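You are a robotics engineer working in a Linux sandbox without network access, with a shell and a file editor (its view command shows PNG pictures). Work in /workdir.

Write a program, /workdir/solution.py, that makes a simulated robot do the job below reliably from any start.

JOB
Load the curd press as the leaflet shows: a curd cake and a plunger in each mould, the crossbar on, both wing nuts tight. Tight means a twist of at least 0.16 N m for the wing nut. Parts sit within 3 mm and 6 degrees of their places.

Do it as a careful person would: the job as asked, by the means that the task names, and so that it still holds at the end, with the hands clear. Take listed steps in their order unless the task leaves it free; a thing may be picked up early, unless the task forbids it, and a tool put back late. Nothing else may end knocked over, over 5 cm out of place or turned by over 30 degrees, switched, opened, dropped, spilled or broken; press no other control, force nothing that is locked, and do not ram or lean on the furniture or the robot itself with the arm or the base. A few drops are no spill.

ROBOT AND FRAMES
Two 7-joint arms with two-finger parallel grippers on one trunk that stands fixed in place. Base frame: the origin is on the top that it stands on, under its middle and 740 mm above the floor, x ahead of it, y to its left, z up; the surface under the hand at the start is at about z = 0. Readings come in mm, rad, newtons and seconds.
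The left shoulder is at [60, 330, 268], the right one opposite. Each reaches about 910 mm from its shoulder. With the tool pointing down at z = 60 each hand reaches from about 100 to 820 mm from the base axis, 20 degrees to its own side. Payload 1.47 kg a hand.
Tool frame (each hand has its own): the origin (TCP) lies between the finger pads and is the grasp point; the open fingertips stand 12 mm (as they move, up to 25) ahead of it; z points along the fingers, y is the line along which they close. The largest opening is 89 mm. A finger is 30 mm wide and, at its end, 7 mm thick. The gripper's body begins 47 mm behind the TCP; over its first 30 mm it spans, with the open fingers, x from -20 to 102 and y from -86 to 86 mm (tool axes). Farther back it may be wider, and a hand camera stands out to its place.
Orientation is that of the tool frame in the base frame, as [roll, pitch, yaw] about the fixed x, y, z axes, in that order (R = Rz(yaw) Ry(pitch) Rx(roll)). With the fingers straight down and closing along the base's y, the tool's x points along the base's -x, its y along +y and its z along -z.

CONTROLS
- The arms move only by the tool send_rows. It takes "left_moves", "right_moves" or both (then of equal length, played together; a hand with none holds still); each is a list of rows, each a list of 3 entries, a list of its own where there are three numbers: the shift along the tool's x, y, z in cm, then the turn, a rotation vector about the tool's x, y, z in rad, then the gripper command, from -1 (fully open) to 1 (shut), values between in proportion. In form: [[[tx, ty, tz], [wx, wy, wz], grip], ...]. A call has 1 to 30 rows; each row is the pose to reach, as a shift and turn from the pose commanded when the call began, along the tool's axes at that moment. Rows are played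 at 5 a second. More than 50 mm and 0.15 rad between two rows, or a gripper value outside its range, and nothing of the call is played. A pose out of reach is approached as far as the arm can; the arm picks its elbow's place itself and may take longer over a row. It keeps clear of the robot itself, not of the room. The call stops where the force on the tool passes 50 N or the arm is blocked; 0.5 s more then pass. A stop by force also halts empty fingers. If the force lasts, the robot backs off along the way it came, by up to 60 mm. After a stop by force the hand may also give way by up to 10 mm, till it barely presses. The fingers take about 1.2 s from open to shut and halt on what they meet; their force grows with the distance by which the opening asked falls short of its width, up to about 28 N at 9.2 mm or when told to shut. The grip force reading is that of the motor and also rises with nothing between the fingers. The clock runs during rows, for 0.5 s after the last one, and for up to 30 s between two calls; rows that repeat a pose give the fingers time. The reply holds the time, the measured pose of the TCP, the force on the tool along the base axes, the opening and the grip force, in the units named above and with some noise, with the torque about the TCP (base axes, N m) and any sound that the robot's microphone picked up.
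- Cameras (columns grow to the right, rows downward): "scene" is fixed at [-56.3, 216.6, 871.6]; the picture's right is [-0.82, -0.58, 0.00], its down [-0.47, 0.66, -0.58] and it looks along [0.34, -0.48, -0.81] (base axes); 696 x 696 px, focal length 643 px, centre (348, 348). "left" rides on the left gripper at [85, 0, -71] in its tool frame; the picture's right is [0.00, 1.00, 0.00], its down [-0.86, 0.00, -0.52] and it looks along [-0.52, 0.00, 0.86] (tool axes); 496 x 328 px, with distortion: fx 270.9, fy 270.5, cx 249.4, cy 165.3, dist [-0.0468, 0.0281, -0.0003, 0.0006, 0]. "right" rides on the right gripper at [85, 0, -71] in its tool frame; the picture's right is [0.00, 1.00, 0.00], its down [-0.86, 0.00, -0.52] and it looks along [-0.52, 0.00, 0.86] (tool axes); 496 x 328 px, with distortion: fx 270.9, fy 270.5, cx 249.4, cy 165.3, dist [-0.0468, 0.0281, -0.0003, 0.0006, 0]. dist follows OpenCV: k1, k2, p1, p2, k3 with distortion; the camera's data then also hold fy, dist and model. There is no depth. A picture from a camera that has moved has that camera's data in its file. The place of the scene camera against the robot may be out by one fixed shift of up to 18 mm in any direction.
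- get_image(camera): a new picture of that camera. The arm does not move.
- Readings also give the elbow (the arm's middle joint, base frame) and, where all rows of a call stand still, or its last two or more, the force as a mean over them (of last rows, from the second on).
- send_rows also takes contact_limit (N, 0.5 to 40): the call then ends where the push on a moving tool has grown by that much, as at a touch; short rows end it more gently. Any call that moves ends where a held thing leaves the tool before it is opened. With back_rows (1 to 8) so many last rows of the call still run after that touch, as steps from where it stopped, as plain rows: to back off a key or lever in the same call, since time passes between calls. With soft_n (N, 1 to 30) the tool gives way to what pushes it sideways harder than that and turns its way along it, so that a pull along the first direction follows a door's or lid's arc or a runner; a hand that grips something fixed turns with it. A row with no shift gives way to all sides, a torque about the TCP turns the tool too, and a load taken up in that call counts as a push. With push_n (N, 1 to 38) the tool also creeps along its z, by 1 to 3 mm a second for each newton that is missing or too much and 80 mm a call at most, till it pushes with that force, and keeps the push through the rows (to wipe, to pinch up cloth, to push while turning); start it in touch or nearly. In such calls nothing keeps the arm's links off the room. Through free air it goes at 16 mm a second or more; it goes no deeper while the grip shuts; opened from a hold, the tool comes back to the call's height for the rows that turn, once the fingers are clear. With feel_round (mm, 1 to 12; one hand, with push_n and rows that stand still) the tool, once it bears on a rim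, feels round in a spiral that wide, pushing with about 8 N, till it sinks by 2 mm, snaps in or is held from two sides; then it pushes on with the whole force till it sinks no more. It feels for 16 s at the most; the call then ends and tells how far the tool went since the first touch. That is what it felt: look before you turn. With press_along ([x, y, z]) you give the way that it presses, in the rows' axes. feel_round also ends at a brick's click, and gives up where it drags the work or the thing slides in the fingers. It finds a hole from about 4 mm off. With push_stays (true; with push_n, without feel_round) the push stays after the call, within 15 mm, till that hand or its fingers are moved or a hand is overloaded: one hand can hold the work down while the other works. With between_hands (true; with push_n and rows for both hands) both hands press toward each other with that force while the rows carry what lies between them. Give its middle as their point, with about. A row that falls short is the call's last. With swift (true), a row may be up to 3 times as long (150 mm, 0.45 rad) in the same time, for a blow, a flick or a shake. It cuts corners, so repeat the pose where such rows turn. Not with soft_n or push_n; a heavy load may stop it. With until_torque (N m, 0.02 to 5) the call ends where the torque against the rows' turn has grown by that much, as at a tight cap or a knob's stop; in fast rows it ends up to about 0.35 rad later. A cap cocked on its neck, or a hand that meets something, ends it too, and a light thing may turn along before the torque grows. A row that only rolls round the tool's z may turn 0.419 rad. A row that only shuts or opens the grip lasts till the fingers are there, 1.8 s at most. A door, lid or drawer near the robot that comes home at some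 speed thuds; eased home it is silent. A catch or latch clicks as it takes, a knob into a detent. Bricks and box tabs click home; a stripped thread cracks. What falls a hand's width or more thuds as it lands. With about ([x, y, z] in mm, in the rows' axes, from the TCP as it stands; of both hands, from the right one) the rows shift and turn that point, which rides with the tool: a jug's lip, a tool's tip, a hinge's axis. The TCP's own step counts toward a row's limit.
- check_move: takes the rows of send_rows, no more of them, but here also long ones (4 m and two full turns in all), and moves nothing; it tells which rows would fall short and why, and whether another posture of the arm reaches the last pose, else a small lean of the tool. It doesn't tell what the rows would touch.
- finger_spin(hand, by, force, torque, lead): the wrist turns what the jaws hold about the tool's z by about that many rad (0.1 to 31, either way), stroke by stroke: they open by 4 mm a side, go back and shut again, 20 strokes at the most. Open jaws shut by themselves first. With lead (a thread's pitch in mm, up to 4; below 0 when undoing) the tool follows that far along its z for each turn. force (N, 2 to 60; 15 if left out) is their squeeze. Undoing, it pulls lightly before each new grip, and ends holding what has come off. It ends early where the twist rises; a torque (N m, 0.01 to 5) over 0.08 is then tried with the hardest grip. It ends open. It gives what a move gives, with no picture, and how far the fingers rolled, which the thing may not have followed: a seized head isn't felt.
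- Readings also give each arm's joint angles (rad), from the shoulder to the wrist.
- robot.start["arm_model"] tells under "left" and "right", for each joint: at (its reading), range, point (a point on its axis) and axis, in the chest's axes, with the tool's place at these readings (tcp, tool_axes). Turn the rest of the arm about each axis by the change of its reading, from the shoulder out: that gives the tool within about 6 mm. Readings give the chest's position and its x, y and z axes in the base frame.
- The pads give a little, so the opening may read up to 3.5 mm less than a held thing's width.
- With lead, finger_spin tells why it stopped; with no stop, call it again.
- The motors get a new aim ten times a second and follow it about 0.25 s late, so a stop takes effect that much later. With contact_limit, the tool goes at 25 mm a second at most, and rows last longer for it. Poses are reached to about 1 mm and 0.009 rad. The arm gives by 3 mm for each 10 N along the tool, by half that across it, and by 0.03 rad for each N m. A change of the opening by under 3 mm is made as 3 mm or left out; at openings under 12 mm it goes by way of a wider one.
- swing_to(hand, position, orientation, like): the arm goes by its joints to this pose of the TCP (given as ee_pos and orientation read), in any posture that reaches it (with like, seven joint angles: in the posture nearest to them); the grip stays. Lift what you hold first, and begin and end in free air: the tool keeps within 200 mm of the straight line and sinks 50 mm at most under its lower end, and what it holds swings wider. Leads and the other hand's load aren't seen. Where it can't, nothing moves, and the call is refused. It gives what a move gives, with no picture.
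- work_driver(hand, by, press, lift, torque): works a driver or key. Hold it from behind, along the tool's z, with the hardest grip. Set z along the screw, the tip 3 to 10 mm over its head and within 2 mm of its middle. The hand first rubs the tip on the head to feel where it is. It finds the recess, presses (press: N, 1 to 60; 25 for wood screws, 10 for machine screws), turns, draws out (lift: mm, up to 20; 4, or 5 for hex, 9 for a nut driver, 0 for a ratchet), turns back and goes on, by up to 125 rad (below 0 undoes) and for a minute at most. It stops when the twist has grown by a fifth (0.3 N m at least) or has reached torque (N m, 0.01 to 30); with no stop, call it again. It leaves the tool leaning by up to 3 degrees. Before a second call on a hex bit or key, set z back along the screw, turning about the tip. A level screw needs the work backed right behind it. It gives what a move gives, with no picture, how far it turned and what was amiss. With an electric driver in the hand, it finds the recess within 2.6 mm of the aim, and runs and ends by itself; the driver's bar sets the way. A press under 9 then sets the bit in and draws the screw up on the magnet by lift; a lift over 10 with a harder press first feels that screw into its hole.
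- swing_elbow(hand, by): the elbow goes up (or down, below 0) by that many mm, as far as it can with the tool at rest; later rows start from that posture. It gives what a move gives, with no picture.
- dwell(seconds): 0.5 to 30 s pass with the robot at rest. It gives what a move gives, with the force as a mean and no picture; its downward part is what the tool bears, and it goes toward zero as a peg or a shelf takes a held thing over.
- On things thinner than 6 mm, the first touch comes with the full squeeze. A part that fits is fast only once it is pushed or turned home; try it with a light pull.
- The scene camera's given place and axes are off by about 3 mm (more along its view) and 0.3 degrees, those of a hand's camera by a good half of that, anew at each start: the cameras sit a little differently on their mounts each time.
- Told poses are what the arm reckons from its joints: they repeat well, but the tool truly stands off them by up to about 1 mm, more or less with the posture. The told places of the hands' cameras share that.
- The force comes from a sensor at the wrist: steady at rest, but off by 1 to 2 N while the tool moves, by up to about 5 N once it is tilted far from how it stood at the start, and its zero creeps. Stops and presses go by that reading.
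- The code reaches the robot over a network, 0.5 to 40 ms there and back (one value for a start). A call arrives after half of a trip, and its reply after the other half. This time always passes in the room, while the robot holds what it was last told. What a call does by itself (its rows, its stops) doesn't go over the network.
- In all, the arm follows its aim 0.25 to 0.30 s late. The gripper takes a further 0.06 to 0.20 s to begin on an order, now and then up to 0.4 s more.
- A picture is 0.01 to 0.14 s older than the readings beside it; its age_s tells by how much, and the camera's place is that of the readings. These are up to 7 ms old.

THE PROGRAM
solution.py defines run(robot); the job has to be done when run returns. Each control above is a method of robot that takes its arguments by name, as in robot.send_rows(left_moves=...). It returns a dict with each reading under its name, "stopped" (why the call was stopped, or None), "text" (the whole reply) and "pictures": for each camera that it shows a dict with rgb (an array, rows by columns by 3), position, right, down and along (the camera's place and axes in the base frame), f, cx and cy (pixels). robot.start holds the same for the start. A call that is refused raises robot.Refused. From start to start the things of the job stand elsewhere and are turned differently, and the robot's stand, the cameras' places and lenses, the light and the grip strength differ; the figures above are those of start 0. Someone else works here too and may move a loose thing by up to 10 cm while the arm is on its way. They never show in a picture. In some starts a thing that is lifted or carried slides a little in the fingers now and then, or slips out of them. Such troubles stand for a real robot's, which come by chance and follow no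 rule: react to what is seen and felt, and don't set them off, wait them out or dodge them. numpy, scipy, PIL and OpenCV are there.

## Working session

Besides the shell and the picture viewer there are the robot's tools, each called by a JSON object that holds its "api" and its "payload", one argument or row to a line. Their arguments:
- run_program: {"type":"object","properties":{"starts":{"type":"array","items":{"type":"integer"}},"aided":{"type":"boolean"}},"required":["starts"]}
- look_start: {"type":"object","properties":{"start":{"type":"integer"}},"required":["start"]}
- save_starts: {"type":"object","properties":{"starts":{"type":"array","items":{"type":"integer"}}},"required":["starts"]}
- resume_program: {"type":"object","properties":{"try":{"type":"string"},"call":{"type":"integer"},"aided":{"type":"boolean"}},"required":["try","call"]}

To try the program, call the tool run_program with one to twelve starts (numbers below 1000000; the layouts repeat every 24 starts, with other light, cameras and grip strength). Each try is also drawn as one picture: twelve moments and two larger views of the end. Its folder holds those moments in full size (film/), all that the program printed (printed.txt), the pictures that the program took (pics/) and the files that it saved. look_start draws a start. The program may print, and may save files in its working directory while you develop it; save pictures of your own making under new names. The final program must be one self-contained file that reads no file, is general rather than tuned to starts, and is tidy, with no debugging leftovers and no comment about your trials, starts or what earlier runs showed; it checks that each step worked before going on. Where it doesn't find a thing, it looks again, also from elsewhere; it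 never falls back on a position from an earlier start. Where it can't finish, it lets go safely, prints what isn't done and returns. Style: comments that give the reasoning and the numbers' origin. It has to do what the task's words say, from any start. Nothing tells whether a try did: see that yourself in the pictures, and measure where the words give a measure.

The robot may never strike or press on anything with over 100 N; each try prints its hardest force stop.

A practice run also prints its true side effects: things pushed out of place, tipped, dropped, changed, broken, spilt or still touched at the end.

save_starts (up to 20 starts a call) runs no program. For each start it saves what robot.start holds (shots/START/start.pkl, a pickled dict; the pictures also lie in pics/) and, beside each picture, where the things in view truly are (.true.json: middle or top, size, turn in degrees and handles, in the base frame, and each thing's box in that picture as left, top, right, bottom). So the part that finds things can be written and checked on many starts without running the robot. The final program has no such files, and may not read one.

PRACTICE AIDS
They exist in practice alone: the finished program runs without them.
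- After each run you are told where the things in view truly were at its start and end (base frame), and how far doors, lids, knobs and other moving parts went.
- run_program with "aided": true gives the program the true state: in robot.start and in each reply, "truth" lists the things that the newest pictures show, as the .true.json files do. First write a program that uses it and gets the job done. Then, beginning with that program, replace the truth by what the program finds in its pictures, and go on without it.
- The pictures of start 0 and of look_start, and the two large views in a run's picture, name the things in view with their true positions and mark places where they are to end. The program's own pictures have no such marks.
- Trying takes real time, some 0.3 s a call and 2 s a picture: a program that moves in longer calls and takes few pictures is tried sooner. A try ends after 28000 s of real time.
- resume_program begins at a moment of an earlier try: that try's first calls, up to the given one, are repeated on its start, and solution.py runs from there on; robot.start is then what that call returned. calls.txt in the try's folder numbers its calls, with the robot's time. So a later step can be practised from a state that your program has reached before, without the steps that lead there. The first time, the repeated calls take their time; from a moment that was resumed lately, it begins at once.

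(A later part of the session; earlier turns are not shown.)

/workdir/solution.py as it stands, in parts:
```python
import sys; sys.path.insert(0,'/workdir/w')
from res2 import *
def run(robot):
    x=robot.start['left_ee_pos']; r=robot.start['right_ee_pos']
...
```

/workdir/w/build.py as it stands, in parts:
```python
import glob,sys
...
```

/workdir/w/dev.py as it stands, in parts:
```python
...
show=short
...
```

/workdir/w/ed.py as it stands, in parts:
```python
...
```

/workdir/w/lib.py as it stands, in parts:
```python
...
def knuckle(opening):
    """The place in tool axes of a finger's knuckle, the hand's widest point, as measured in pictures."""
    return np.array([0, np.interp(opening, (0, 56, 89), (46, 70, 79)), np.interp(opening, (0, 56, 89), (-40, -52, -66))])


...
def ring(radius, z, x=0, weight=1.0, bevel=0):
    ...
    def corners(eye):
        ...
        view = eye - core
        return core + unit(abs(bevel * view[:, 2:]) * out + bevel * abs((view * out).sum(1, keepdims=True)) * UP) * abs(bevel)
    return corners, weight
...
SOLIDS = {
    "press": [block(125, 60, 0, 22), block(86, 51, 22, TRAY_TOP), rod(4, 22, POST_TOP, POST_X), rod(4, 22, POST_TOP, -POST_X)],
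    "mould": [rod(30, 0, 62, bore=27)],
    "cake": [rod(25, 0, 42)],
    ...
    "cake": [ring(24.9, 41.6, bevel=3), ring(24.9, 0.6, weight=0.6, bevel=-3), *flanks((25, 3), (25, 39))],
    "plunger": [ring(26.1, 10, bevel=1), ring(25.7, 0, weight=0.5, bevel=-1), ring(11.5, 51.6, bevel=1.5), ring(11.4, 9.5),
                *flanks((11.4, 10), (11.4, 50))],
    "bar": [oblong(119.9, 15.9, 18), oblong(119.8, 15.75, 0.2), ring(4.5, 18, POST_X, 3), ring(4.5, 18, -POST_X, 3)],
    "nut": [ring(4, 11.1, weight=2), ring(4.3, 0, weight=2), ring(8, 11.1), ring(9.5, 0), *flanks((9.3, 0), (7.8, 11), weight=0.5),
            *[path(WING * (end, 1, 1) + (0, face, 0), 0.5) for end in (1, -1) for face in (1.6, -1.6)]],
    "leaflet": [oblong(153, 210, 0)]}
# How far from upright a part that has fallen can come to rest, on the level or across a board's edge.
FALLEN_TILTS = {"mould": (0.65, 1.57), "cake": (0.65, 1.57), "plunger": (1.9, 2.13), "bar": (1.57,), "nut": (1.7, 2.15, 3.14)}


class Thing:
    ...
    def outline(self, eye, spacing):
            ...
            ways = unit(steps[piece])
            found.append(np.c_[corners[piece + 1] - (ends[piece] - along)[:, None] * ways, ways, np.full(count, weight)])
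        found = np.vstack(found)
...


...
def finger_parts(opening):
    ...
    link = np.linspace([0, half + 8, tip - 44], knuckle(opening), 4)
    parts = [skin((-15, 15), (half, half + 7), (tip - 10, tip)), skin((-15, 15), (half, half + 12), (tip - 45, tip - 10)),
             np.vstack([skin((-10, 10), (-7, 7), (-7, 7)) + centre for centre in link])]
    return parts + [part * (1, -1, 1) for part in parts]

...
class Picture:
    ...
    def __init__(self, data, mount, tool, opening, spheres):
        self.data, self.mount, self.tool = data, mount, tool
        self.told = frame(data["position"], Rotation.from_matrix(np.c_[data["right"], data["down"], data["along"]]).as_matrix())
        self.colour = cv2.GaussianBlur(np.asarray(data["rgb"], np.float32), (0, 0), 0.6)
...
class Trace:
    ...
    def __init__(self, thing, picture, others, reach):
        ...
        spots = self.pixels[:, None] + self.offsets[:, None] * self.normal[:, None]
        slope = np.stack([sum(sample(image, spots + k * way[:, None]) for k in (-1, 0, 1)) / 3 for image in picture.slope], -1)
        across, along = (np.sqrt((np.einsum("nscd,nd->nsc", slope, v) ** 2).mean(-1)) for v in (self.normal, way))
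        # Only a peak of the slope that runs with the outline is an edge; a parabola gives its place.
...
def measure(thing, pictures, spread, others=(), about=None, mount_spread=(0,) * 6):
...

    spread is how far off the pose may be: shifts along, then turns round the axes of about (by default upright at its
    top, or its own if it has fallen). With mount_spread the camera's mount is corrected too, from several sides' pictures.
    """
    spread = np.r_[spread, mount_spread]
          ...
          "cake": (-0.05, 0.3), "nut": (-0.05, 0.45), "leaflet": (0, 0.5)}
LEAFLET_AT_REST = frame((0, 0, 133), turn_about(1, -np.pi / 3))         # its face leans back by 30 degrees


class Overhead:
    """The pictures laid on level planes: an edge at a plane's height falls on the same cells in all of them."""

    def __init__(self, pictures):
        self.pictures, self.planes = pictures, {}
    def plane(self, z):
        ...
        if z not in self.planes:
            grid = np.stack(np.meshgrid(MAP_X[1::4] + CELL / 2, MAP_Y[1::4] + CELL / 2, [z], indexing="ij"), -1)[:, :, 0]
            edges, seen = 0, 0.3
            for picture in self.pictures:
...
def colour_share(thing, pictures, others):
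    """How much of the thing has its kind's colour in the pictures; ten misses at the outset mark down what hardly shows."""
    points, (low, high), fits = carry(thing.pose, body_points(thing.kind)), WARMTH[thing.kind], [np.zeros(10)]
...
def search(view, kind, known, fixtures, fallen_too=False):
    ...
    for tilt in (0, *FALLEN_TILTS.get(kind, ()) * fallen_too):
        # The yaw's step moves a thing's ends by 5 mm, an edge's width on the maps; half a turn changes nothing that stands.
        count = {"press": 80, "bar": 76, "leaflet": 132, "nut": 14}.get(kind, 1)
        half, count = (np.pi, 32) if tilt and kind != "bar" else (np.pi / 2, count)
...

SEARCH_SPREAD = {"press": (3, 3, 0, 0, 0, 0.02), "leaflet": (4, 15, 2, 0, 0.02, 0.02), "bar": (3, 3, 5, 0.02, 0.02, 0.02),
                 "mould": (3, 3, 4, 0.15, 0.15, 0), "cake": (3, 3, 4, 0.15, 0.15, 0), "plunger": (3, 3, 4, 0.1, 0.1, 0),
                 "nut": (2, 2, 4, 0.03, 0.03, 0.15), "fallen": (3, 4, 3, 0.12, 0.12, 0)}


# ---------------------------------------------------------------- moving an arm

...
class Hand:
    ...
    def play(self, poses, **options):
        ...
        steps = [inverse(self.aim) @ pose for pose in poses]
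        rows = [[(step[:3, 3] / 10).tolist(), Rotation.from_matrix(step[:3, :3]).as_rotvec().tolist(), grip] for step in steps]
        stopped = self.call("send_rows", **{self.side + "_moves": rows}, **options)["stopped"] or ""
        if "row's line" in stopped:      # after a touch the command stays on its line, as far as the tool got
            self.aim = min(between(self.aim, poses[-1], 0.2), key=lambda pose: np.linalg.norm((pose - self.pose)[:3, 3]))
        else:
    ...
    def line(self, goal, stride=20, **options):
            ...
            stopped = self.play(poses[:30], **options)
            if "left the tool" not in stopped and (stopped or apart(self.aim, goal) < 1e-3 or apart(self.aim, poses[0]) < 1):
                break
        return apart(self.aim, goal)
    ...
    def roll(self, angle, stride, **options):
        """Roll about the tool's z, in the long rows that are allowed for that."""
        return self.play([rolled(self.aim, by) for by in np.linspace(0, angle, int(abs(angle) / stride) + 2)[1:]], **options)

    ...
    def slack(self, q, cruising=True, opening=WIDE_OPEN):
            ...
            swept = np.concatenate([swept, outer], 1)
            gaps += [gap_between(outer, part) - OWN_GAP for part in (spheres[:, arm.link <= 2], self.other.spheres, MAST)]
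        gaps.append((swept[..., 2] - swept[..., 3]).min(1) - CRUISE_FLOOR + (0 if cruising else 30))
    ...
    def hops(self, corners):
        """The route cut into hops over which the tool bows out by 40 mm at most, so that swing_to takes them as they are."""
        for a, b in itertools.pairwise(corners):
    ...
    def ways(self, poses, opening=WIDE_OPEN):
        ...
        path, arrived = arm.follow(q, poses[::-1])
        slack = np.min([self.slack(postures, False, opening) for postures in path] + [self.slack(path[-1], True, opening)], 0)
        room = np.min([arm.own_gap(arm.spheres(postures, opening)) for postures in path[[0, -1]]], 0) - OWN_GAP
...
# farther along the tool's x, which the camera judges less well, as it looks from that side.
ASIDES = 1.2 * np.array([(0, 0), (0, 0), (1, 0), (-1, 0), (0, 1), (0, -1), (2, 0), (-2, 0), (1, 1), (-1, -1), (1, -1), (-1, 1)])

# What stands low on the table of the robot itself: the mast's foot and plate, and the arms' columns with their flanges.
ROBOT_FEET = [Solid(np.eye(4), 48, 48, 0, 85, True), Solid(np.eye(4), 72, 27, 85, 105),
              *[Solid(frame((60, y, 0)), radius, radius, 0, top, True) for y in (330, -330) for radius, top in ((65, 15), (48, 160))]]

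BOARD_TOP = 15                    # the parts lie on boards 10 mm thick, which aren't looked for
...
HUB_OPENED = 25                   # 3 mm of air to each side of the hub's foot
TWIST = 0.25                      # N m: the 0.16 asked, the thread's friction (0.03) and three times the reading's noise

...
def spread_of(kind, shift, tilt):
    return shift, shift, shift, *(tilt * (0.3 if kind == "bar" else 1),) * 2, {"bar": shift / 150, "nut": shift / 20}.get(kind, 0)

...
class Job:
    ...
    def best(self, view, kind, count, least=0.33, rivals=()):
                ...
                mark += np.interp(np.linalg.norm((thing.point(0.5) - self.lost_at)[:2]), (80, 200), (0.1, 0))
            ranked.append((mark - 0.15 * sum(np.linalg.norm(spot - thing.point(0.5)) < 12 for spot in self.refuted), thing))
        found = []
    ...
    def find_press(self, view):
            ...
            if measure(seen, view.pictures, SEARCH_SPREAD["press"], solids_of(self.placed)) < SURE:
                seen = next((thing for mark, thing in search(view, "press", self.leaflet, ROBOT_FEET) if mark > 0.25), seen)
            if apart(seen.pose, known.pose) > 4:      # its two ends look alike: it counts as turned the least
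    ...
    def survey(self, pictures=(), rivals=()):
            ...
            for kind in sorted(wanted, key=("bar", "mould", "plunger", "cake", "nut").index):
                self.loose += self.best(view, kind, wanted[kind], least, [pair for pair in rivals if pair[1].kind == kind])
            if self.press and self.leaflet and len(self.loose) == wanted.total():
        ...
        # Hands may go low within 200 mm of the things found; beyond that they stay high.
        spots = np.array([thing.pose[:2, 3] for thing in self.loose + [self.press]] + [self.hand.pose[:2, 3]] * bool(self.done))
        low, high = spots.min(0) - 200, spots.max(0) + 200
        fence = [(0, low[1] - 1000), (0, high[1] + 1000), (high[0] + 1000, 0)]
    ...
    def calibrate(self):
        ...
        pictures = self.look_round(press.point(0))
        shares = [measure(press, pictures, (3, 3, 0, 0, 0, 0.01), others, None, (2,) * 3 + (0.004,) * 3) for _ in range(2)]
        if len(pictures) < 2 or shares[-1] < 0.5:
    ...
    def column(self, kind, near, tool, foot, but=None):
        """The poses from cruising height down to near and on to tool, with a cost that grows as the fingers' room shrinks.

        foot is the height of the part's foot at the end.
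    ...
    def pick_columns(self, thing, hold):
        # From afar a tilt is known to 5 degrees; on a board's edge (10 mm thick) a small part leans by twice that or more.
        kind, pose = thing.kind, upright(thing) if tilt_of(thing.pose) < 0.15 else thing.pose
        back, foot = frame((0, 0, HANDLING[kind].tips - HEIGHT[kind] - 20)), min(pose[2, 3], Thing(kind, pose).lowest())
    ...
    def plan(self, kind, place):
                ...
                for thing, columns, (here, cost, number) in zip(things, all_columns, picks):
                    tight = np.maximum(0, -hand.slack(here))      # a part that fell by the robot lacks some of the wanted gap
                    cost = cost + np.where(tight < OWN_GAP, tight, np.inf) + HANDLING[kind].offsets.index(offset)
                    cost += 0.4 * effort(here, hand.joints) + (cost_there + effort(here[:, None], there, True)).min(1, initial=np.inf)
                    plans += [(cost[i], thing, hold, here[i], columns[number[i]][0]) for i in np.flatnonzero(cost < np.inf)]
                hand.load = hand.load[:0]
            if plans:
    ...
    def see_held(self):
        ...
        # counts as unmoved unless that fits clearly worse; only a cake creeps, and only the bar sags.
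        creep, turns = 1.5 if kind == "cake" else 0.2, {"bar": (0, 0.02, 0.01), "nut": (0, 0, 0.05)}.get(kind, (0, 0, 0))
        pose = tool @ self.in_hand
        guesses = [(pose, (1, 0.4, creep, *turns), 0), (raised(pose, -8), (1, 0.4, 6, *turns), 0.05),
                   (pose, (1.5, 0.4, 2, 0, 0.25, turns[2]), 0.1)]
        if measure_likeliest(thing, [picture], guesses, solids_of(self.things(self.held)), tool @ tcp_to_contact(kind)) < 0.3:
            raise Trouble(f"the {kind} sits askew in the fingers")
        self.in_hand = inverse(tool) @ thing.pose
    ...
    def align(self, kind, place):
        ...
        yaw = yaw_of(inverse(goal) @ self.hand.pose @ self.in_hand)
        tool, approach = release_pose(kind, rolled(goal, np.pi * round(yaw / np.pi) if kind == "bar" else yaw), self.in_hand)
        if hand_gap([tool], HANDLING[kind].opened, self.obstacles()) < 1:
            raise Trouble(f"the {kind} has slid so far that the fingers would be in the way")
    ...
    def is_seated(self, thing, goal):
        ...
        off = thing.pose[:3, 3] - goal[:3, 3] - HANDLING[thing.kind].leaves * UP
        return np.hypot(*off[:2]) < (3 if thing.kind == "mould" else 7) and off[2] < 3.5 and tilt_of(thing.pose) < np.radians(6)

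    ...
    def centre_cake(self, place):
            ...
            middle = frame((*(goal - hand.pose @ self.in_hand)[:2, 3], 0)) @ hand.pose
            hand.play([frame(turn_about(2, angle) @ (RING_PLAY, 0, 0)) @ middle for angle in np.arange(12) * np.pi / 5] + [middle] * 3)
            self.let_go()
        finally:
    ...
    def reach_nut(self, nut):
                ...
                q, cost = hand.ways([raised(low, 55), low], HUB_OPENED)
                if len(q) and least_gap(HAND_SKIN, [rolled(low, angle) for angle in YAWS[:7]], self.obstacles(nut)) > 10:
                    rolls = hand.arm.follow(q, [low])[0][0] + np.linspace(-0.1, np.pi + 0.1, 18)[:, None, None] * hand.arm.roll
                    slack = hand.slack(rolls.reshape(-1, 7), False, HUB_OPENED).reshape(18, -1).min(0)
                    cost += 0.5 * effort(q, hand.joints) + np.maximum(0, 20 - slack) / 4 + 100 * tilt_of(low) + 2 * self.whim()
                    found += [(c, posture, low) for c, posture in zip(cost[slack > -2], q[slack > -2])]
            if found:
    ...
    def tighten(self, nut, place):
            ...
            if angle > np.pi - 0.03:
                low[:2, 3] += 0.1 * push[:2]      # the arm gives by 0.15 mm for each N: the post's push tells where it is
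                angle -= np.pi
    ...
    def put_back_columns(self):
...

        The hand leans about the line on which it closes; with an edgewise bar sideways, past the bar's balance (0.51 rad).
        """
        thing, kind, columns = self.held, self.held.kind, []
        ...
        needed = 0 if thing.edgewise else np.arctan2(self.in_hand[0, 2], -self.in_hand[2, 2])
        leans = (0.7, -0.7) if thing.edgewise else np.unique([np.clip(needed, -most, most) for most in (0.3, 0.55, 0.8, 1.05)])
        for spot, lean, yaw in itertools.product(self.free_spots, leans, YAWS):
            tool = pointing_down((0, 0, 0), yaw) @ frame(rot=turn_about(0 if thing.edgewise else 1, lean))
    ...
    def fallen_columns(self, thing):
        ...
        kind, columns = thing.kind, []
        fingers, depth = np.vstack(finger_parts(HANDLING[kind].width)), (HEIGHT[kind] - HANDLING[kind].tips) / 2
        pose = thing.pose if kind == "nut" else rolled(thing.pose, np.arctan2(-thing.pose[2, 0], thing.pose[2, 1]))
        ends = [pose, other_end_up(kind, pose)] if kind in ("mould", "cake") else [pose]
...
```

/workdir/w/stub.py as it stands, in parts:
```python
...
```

```bash
cd /workdir/w; cat > /tmp/e.py <<'EOF'
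from ed import *
sub('b','''    return np.array([0, np.interp(opening, (0, 56, 89), (46, 70, 79)), np.interp(opening, (0, 56, 89), (-40, -52, -66))])''',
'''    return np.array([0] + [np.interp(opening, (0, 56, 89), places) for places in ((46, 70, 79), (-40, -52, -66))])''')
sub('c','''        return core + unit(abs(bevel * view[:, 2:]) * out + bevel * abs((view * out).sum(1, keepdims=True)) * UP) * abs(bevel)''',
'''        normal = unit(abs(bevel * view[:, 2:]) * out + bevel * abs((view * out).sum(1, keepdims=True)) * UP)
        return core + normal * abs(bevel)''')
sub('c','''block(86, 51, 22, TRAY_TOP), rod(4, 22, POST_TOP, POST_X),''','''block(86, 51, 22, TRAY_TOP),
              rod(4, 22, POST_TOP, POST_X),''')
sub('c','''ring(11.5, 51.6, bevel=1.5), ring(11.4, 9.5),
                *flanks''','''ring(11.5, 51.6, bevel=1.5),
                ring(11.4, 9.5), *flanks''')
sub('c','''ring(9.5, 0), *flanks((9.3, 0), (7.8, 11), weight=0.5),''','''ring(9.5, 0),
            *flanks((9.3, 0), (7.8, 11), weight=0.5),''')
sub('c','''"plunger": (1.9, 2.13), "bar": (1.57,), "nut"''','''"plunger": (1.9, 2.13), "bar": (1.57,),
                "nut"''')
sub('c','''            found.append(np.c_[corners[piece + 1] - (ends[piece] - along)[:, None] * ways, ways, np.full(count, weight)])''',
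'''            places = corners[piece + 1] - (ends[piece] - along)[:, None] * ways
            found.append(np.c_[places, ways, np.full(count, weight)])''')
sub('c','''(tip - 10, tip)), skin((-15, 15), (half, half + 12)''','''(tip - 10, tip)),
             skin((-15, 15), (half, half + 12)''')
sub('d','''        self.told = frame(data["position"], Rotation.from_matrix(np.c_[data["right"], data["down"], data["along"]]).as_matrix())''',
'''        axes = Rotation.from_matrix(np.c_[data["right"], data["down"], data["along"]])
        self.told = frame(data["position"], axes.as_matrix())''')
sub('d','''for k in (-1, 0, 1)) / 3 for image in picture.slope], -1)''','''for k in (-1, 0, 1)) / 3
                          for image in picture.slope], -1)''')
sub('d','''    spread is how far off the pose may be: shifts along, then turns round the axes of about (by default upright at its
    top, or its own if it has fallen). With mount_spread the camera's mount is corrected too, from several sides' pictures.''',
'''    spread is how far off the pose may be: shifts along, then turns round the axes of about (by default upright at its
    top, or its own if it has fallen). With mount_spread the camera's mount is corrected too, which takes pictures
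    from several sides.''')
sub('e','''            grid = np.stack(np.meshgrid(MAP_X[1::4] + CELL / 2, MAP_Y[1::4] + CELL / 2, [z], indexing="ij"), -1)[:, :, 0]
''','''            coarse = MAP_X[1::4] + CELL / 2, MAP_Y[1::4] + CELL / 2
            grid = np.stack(np.meshgrid(*coarse, [z], indexing="ij"), -1)[:, :, 0]
''')
sub('e','''    """How much of the thing has its kind's colour in the pictures; ten misses at the outset mark down what hardly shows."""''',
'''    """How much of the thing has its kind's colour; ten misses at the outset mark down what hardly shows."""''')
sub('e','''        # The yaw's step moves a thing's ends by 5 mm, an edge's width on the maps; half a turn changes nothing that stands.
''','''        # The yaw's step moves a thing's ends by 5 mm, an edge's width on the maps.
        # Half a turn changes nothing that stands.
''')
sub('e','''

SEARCH_SPREAD = {"press": (3, 3, 0, 0, 0, 0.02), "leaflet": (4, 15, 2, 0, 0.02, 0.02), "bar": (3, 3, 5, 0.02, 0.02, 0.02),
                 "mould": (3, 3, 4, 0.15, 0.15, 0), "cake": (3, 3, 4, 0.15, 0.15, 0), "plunger": (3, 3, 4, 0.1, 0.1, 0),
                 "nut": (2, 2, 4, 0.03, 0.03, 0.15), "fallen": (3, 4, 3, 0.12, 0.12, 0)}
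''','')
sub('e','''# its face leans back by 30 degrees
''','''# its face leans back by 30 degrees
# How far a guess from the maps may be off: a cell or two sideways, half the planes' spacing in height.
SEARCH_SPREAD = {"press": (3, 3, 0, 0, 0, 0.02), "leaflet": (4, 15, 2, 0, 0.02, 0.02),
                 "bar": (3, 3, 5, 0.02, 0.02, 0.02), "nut": (2, 2, 4, 0.03, 0.03, 0.15),
                 "mould": (3, 3, 4, 0.15, 0.15, 0), "cake": (3, 3, 4, 0.15, 0.15, 0),
                 "plunger": (3, 3, 4, 0.1, 0.1, 0), "fallen": (3, 4, 3, 0.12, 0.12, 0)}
''')
sub('f','''.as_rotvec().tolist(), grip] for step in steps]''','''.as_rotvec().tolist(), grip]
                for step in steps]''')
sub('f','''            self.aim = min(between(self.aim, poses[-1], 0.2), key=lambda pose: np.linalg.norm((pose - self.pose)[:3, 3]))''',
'''            line = between(self.aim, poses[-1], 0.2)
            self.aim = min(line, key=lambda pose: np.linalg.norm((pose - self.pose)[:3, 3]))''')
sub('f','''            if "left the tool" not in stopped and (stopped or apart(self.aim, goal) < 1e-3 or apart(self.aim, poses[0]) < 1):
''','''            ended = stopped or apart(self.aim, goal) < 1e-3 or apart(self.aim, poses[0]) < 1
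            if ended and "left the tool" not in stopped:
''')
sub('f','''        return self.play([rolled(self.aim, by) for by in np.linspace(0, angle, int(abs(angle) / stride) + 2)[1:]], **options)''',
'''        angles = np.linspace(0, angle, int(abs(angle) / stride) + 2)[1:]
        return self.play([rolled(self.aim, by) for by in angles], **options)''')
sub('f','''            gaps += [gap_between(outer, part) - OWN_GAP for part in (spheres[:, arm.link <= 2], self.other.spheres, MAST)]''',
'''            robot_parts = spheres[:, arm.link <= 2], self.other.spheres, MAST
            gaps += [gap_between(outer, part) - OWN_GAP for part in robot_parts]''')
sub('f','''"""The route cut into hops over which the tool bows out by 40 mm at most, so that swing_to takes them as they are."""''',
'''"""The route cut into hops over which the tool bows out by 40 mm at most: swing_to takes such as they are."""''')
sub('f','''        slack = np.min([self.slack(postures, False, opening) for postures in path] + [self.slack(path[-1], True, opening)], 0)''',
'''        slack = np.min([self.slack(postures, False, opening) for postures in path], 0)
        slack = np.minimum(slack, self.slack(path[-1], True, opening))''')
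sub('g','''ASIDES = 1.2 * np.array([(0, 0), (0, 0), (1, 0), (-1, 0), (0, 1), (0, -1), (2, 0), (-2, 0), (1, 1), (-1, -1), (1, -1), (-1, 1)])''',
'''ASIDES = 1.2 * np.array([(0, 0), (0, 0), (1, 0), (-1, 0), (0, 1), (0, -1), (2, 0), (-2, 0),
                         (1, 1), (-1, -1), (1, -1), (-1, 1)])''')
sub('g','''radius, radius, 0, top, True) for y in (330, -330) for''','''radius, radius, 0, top, True)
                for y in (330, -330) for''')
sub('g','''# N m: the 0.16 asked, the thread's friction (0.03) and three times the reading's noise''','''# N m: the 0.16 asked, the thread's friction (0.03) and thrice the reading's noise''')
sub('g','''    return shift, shift, shift, *(tilt * (0.3 if kind == "bar" else 1),) * 2, {"bar": shift / 150, "nut": shift / 20}.get(kind, 0)''',
'''    """How far a part's pose may be off, for measure. The long bar tilts less; a round part's turn doesn't show."""
    tilt *= 0.3 if kind == "bar" else 1
    return shift, shift, shift, tilt, tilt, {"bar": shift / 150, "nut": shift / 20}.get(kind, 0)''')
sub('g','''            ranked.append((mark - 0.15 * sum(np.linalg.norm(spot - thing.point(0.5)) < 12 for spot in self.refuted), thing))''',
'''            mark -= 0.15 * sum(np.linalg.norm(spot - thing.point(0.5)) < 12 for spot in self.refuted)
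            ranked.append((mark, thing))''')
sub('g','''                seen = next((thing for mark, thing in search(view, "press", self.leaflet, ROBOT_FEET) if mark > 0.25), seen)''',
'''                found = search(view, "press", self.leaflet, ROBOT_FEET)
                seen = next((thing for mark, thing in found if mark > 0.25), seen)''')
sub('g','''                self.loose += self.best(view, kind, wanted[kind], least, [pair for pair in rivals if pair[1].kind == kind])''',
'''                own_rivals = [(mark, thing) for mark, thing in rivals if thing.kind == kind]
                self.loose += self.best(view, kind, wanted[kind], least, own_rivals)''')
sub('g','''        spots = np.array([thing.pose[:2, 3] for thing in self.loose + [self.press]] + [self.hand.pose[:2, 3]] * bool(self.done))
''','''        poses = [thing.pose for thing in self.loose + [self.press]] + [self.hand.pose] * bool(self.done)
        spots = np.array(poses)[:, :2, 3]
''')
sub('g','''        shares = [measure(press, pictures, (3, 3, 0, 0, 0, 0.01), others, None, (2,) * 3 + (0.004,) * 3) for _ in range(2)]''',
'''        mount_spread = (2, 2, 2, 0.004, 0.004, 0.004)
        shares = [measure(press, pictures, (3, 3, 0, 0, 0, 0.01), others, None, mount_spread) for _ in range(2)]''')
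sub('g','''        """The poses from cruising height down to near and on to tool, with a cost that grows as the fingers' room shrinks.
''','''        """The poses from cruising height down to near and on to tool, with a cost for little room round the fingers.
''')
sub('g','''        # From afar a tilt is known to 5 degrees; on a board's edge (10 mm thick) a small part leans by twice that or more.
''','''        # From afar a tilt is known to 5 degrees; on a board's edge (10 mm thick) a small part leans by 10 or more.
''')
sub('g','''                    tight = np.maximum(0, -hand.slack(here))      # a part that fell by the robot lacks some of the wanted gap
''','''                    tight = np.maximum(0, -hand.slack(here))      # a part that fell by the robot lacks some room
''')
sub('g','''                    cost += 0.4 * effort(here, hand.joints) + (cost_there + effort(here[:, None], there, True)).min(1, initial=np.inf)
                    plans += [(cost[i], thing, hold, here[i], columns[number[i]][0]) for i in np.flatnonzero(cost < np.inf)]
''','''                    onward = (cost_there + effort(here[:, None], there, True)).min(1, initial=np.inf)
                    cost += 0.4 * effort(here, hand.joints) + onward
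                    plans += [(cost[i], thing, hold, here[i], columns[number[i]][0])
                              for i in np.flatnonzero(cost < np.inf)]
''')
sub('g','''        creep, turns = 1.5 if kind == "cake" else 0.2, {"bar": (0, 0.02, 0.01), "nut": (0, 0, 0.05)}.get(kind, (0, 0, 0))
''','''        creep = 1.5 if kind == "cake" else 0.2
        turns = {"bar": (0, 0.02, 0.01), "nut": (0, 0, 0.05)}.get(kind, (0, 0, 0))
''')
sub('g','''        if measure_likeliest(thing, [picture], guesses, solids_of(self.things(self.held)), tool @ tcp_to_contact(kind)) < 0.3:
''','''        others = solids_of(self.things(self.held))
        if measure_likeliest(thing, [picture], guesses, others, tool @ tcp_to_contact(kind)) < 0.3:
''')
sub('g','''        tool, approach = release_pose(kind, rolled(goal, np.pi * round(yaw / np.pi) if kind == "bar" else yaw), self.in_hand)
''','''        goal = rolled(goal, np.pi * round(yaw / np.pi) if kind == "bar" else yaw)
        tool, approach = release_pose(kind, goal, self.in_hand)
''')
sub('g','''        return np.hypot(*off[:2]) < (3 if thing.kind == "mould" else 7) and off[2] < 3.5 and tilt_of(thing.pose) < np.radians(6)''',
'''        aside = 3 if thing.kind == "mould" else 7
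        return np.hypot(*off[:2]) < aside and off[2] < 3.5 and tilt_of(thing.pose) < np.radians(6)''')
sub('g','''            hand.play([frame(turn_about(2, angle) @ (RING_PLAY, 0, 0)) @ middle for angle in np.arange(12) * np.pi / 5] + [middle] * 3)
''','''            circle = [frame(shift) @ middle for shift in turn_about(2, np.arange(12) * np.pi / 5) @ (RING_PLAY, 0, 0)]
            hand.play(circle + [middle] * 3)
''')
sub('g','''                if len(q) and least_gap(HAND_SKIN, [rolled(low, angle) for angle in YAWS[:7]], self.obstacles(nut)) > 10:
                    rolls = hand.arm.follow(q, [low])[0][0] + np.linspace(-0.1, np.pi + 0.1, 18)[:, None, None] * hand.arm.roll
                    slack = hand.slack(rolls.reshape(-1, 7), False, HUB_OPENED).reshape(18, -1).min(0)
                    cost += 0.5 * effort(q, hand.joints) + np.maximum(0, 20 - slack) / 4 + 100 * tilt_of(low) + 2 * self.whim()
''','''                if len(q) and least_gap(HAND_SKIN, [rolled(low, by) for by in YAWS[:7]], self.obstacles(nut)) > 10:
                    stroke = np.linspace(-0.1, np.pi + 0.1, 18)[:, None, None] * hand.arm.roll
                    rolls = hand.arm.follow(q, [low])[0][0] + stroke
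                    slack = hand.slack(rolls.reshape(-1, 7), False, HUB_OPENED).reshape(18, -1).min(0)
                    cost += 0.5 * effort(q, hand.joints) + np.maximum(0, 20 - slack) / 4
                    cost += 100 * tilt_of(low) + 2 * self.whim()
''')
sub('g','''# the arm gives by 0.15 mm for each N: the post's push tells where it is''','''# the arm gives 0.15 mm a newton: the push tells where the post is''')
sub('g','''        The hand leans about the line on which it closes; with an edgewise bar sideways, past the bar's balance (0.51 rad).
''','''        The hand leans about the line on which it closes; with an edgewise bar it leans sideways, past the bar's
        balance at 0.51 rad.
''')
sub('g','''        leans = (0.7, -0.7) if thing.edgewise else np.unique([np.clip(needed, -most, most) for most in (0.3, 0.55, 0.8, 1.05)])
''','''        limits = np.array([0.3, 0.55, 0.8, 1.05])
        leans = (0.7, -0.7) if thing.edgewise else np.unique(np.clip(needed, -limits, limits))
''')
sub('g','''        fingers, depth = np.vstack(finger_parts(HANDLING[kind].width)), (HEIGHT[kind] - HANDLING[kind].tips) / 2
''','''        fingers, depth = np.vstack(finger_parts(HANDLING[kind].width)), (HEIGHT[kind] - HANDLING[kind].tips) / 2
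''')
EOF
PYTHONPATH=. python3 /tmp/e.py; cd ..; for f in src/*.py; do awk -v f=$f 'length>120 {print f":"FNR":"$0}' $f; done | sed 's#src/##; s#_[a-z]*.py##'
```

```text
g:692:        above the hand, and half of that with the camera below it. A shallow grip is for where it lies against something.
g:701:            if carry(grasp, fingers)[:, 2].min() < thing.lowest():      # then the pads' lower corners feel for the floor
g:722:            hand = next((hand for hand in (self.hand, self.hand.other) if len(self.use(hand).choices(columns)[0])), None)
```

```bash
cd /workdir/w; cat > /tmp/e.py <<'EOF'
from ed import *
sub('g','''        above the hand, and half of that with the camera below it. A shallow grip is for where it lies against something.
''','''        above the hand, and half of that with the camera below it. A shallow grip is for where it lies against
        something.
''')
sub('g','''# then the pads' lower corners feel for the floor''','''# the pads' lower corners then reach the floor''')
sub('g','''            hand = next((hand for hand in (self.hand, self.hand.other) if len(self.use(hand).choices(columns)[0])), None)
''','''            hands = self.hand, self.hand.other
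            hand = next((hand for hand in hands if len(self.use(hand).choices(columns)[0])), None)
''')
EOF
PYTHONPATH=. python3 /tmp/e.py; cd ..; python3 w/build.py; python3 w/names.py | grep -v "unused local" | head; python3 - <<'EOF'
import ast,difflib
a=ast.unparse(ast.parse(open('/tmp/lib_before.py').read())).split('\n'); b=ast.unparse(ast.parse(open('/workdir/w/lib.py').read())).split('\n')
for l in difflib.unified_diff(a,b,lineterm='',n=0):
    if l.startswith('+') : print(l[:170])
EOF
```

```text
unused globals ['run']
unused methods []
unused attrs []
unknown self attrs []
long lines []
+++ 
+    return np.array([0] + [np.interp(opening, (0, 56, 89), places) for places in ((46, 70, 79), (-40, -52, -66))])
+        normal = unit(abs(bevel * view[:, 2:]) * out + bevel * abs((view * out).sum(1, keepdims=True)) * UP)
+        return core + normal * abs(bevel)
+            places = corners[piece + 1] - (ends[piece] - along)[:, None] * ways
+            found.append(np.c_[places, ways, np.full(count, weight)])
+        axes = Rotation.from_matrix(np.c_[data['right'], data['down'], data['along']])
+        self.told = frame(data['position'], axes.as_matrix())
+    top, or its own if it has fallen). With mount_spread the camera's mount is corrected too, which takes pictures
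+    from several sides.
+SEARCH_SPREAD = {'press': (3, 3, 0, 0, 0, 0.02), 'leaflet': (4, 15, 2, 0, 0.02, 0.02), 'bar': (3, 3, 5, 0.02, 0.02, 0.02), 'nut': (2, 2, 4, 0.03, 0.03, 0.15), 'mould': (
+            coarse = (MAP_X[1::4] + CELL / 2, MAP_Y[1::4] + CELL / 2)
+            grid = np.stack(np.meshgrid(*coarse, [z], indexing='ij'), -1)[:, :, 0]
+    """How much of the thing has its kind's colour; ten misses at the outset mark down what hardly shows."""
+            line = between(self.aim, poses[-1], 0.2)
+            self.aim = min(line, key=lambda pose: np.linalg.norm((pose - self.pose)[:3, 3]))
+            ended = stopped or apart(self.aim, goal) < 0.001 or apart(self.aim, poses[0]) < 1
+            if ended and 'left the tool' not in stopped:
+        angles = np.linspace(0, angle, int(abs(angle) / stride) + 2)[1:]
+        return self.play([rolled(self.aim, by) for by in angles], **options)
+            robot_parts = (spheres[:, arm.link <= 2], self.other.spheres, MAST)
+            gaps += [gap_between(outer, part) - OWN_GAP for part in robot_parts]
+        """The route cut into hops over which the tool bows out by 40 mm at most: swing_to takes such as they are."""
+        slack = np.min([self.slack(postures, False, opening) for postures in path], 0)
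+        slack = np.minimum(slack, self.slack(path[-1], True, opening))
+    """How far a part's pose may be off, for measure. The long bar tilts less; a round part's turn doesn't show."""
+    tilt *= 0.3 if kind == 'bar' else 1
+    return (shift, shift, shift, tilt, tilt, {'bar': shift / 150, 'nut': shift / 20}.get(kind, 0))
+            mark -= 0.15 * sum((np.linalg.norm(spot - thing.point(0.5)) < 12 for spot in self.refuted))
+            ranked.append((mark, thing))
+                found = search(view, 'press', self.leaflet, ROBOT_FEET)
+                seen = next((thing for mark, thing in found if mark > 0.25), seen)
+                own_rivals = [(mark, thing) for mark, thing in rivals if thing.kind == kind]
+                self.loose += self.best(view, kind, wanted[kind], least, own_rivals)
+        poses = [thing.pose for thing in self.loose + [self.press]] + [self.hand.pose] * bool(self.done)
+        spots = np.array(poses)[:, :2, 3]
+        mount_spread = (2, 2, 2, 0.004, 0.004, 0.004)
+        shares = [measure(press, pictures, (3, 3, 0, 0, 0, 0.01), others, None, mount_spread) for _ in range(2)]
+        """The poses from cruising height down to near and on to tool, with a cost for little room round the fingers.
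+                    onward = (cost_there + effort(here[:, None], there, True)).min(1, initial=np.inf)
+                    cost += 0.4 * effort(here, hand.joints) + onward
+        creep = 1.5 if kind == 'cake' else 0.2
+        turns = {'bar': (0, 0.02, 0.01), 'nut': (0, 0, 0.05)}.get(kind, (0, 0, 0))
+        others = solids_of(self.things(self.held))
+        if measure_likeliest(thing, [picture], guesses, others, tool @ tcp_to_contact(kind)) < 0.3:
+        goal = rolled(goal, np.pi * round(yaw / np.pi) if kind == 'bar' else yaw)
+        tool, approach = release_pose(kind, goal, self.in_hand)
+        aside = 3 if thing.kind == 'mould' else 7
+        return np.hypot(*off[:2]) < aside and off[2] < 3.5 and (tilt_of(thing.pose) < np.radians(6))
+            circle = [frame(shift) @ middle for shift in turn_about(2, np.arange(12) * np.pi / 5) @ (RING_PLAY, 0, 0)]
+            hand.play(circle + [middle] * 3)
+                if len(q) and least_gap(HAND_SKIN, [rolled(low, by) for by in YAWS[:7]], self.obstacles(nut)) > 10:
+                    stroke = np.linspace(-0.1, np.pi + 0.1, 18)[:, None, None] * hand.arm.roll
+                    rolls = hand.arm.follow(q, [low])[0][0] + stroke
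+                    cost += 0.5 * effort(q, hand.joints) + np.maximum(0, 20 - slack) / 4
+                    cost += 100 * tilt_of(low) + 2 * self.whim()
+        The hand leans about the line on which it closes; with an edgewise bar it leans sideways, past the bar's
+        balance at 0.51 rad.
+        limits = np.array([0.3, 0.55, 0.8, 1.05])
+        leans = (0.7, -0.7) if thing.edgewise else np.unique(np.clip(needed, -limits, limits))
+        above the hand, and half of that with the camera below it. A shallow grip is for where it lies against
+        something.
+            hands = (self.hand, self.hand.other)
+            hand = next((hand for hand in hands if len(self.use(hand).choices(columns)[0])), None)
```

```bash
cd /workdir; cp -r src src_055; cp w/stub.py solution.py
```

```text
(no output)
```

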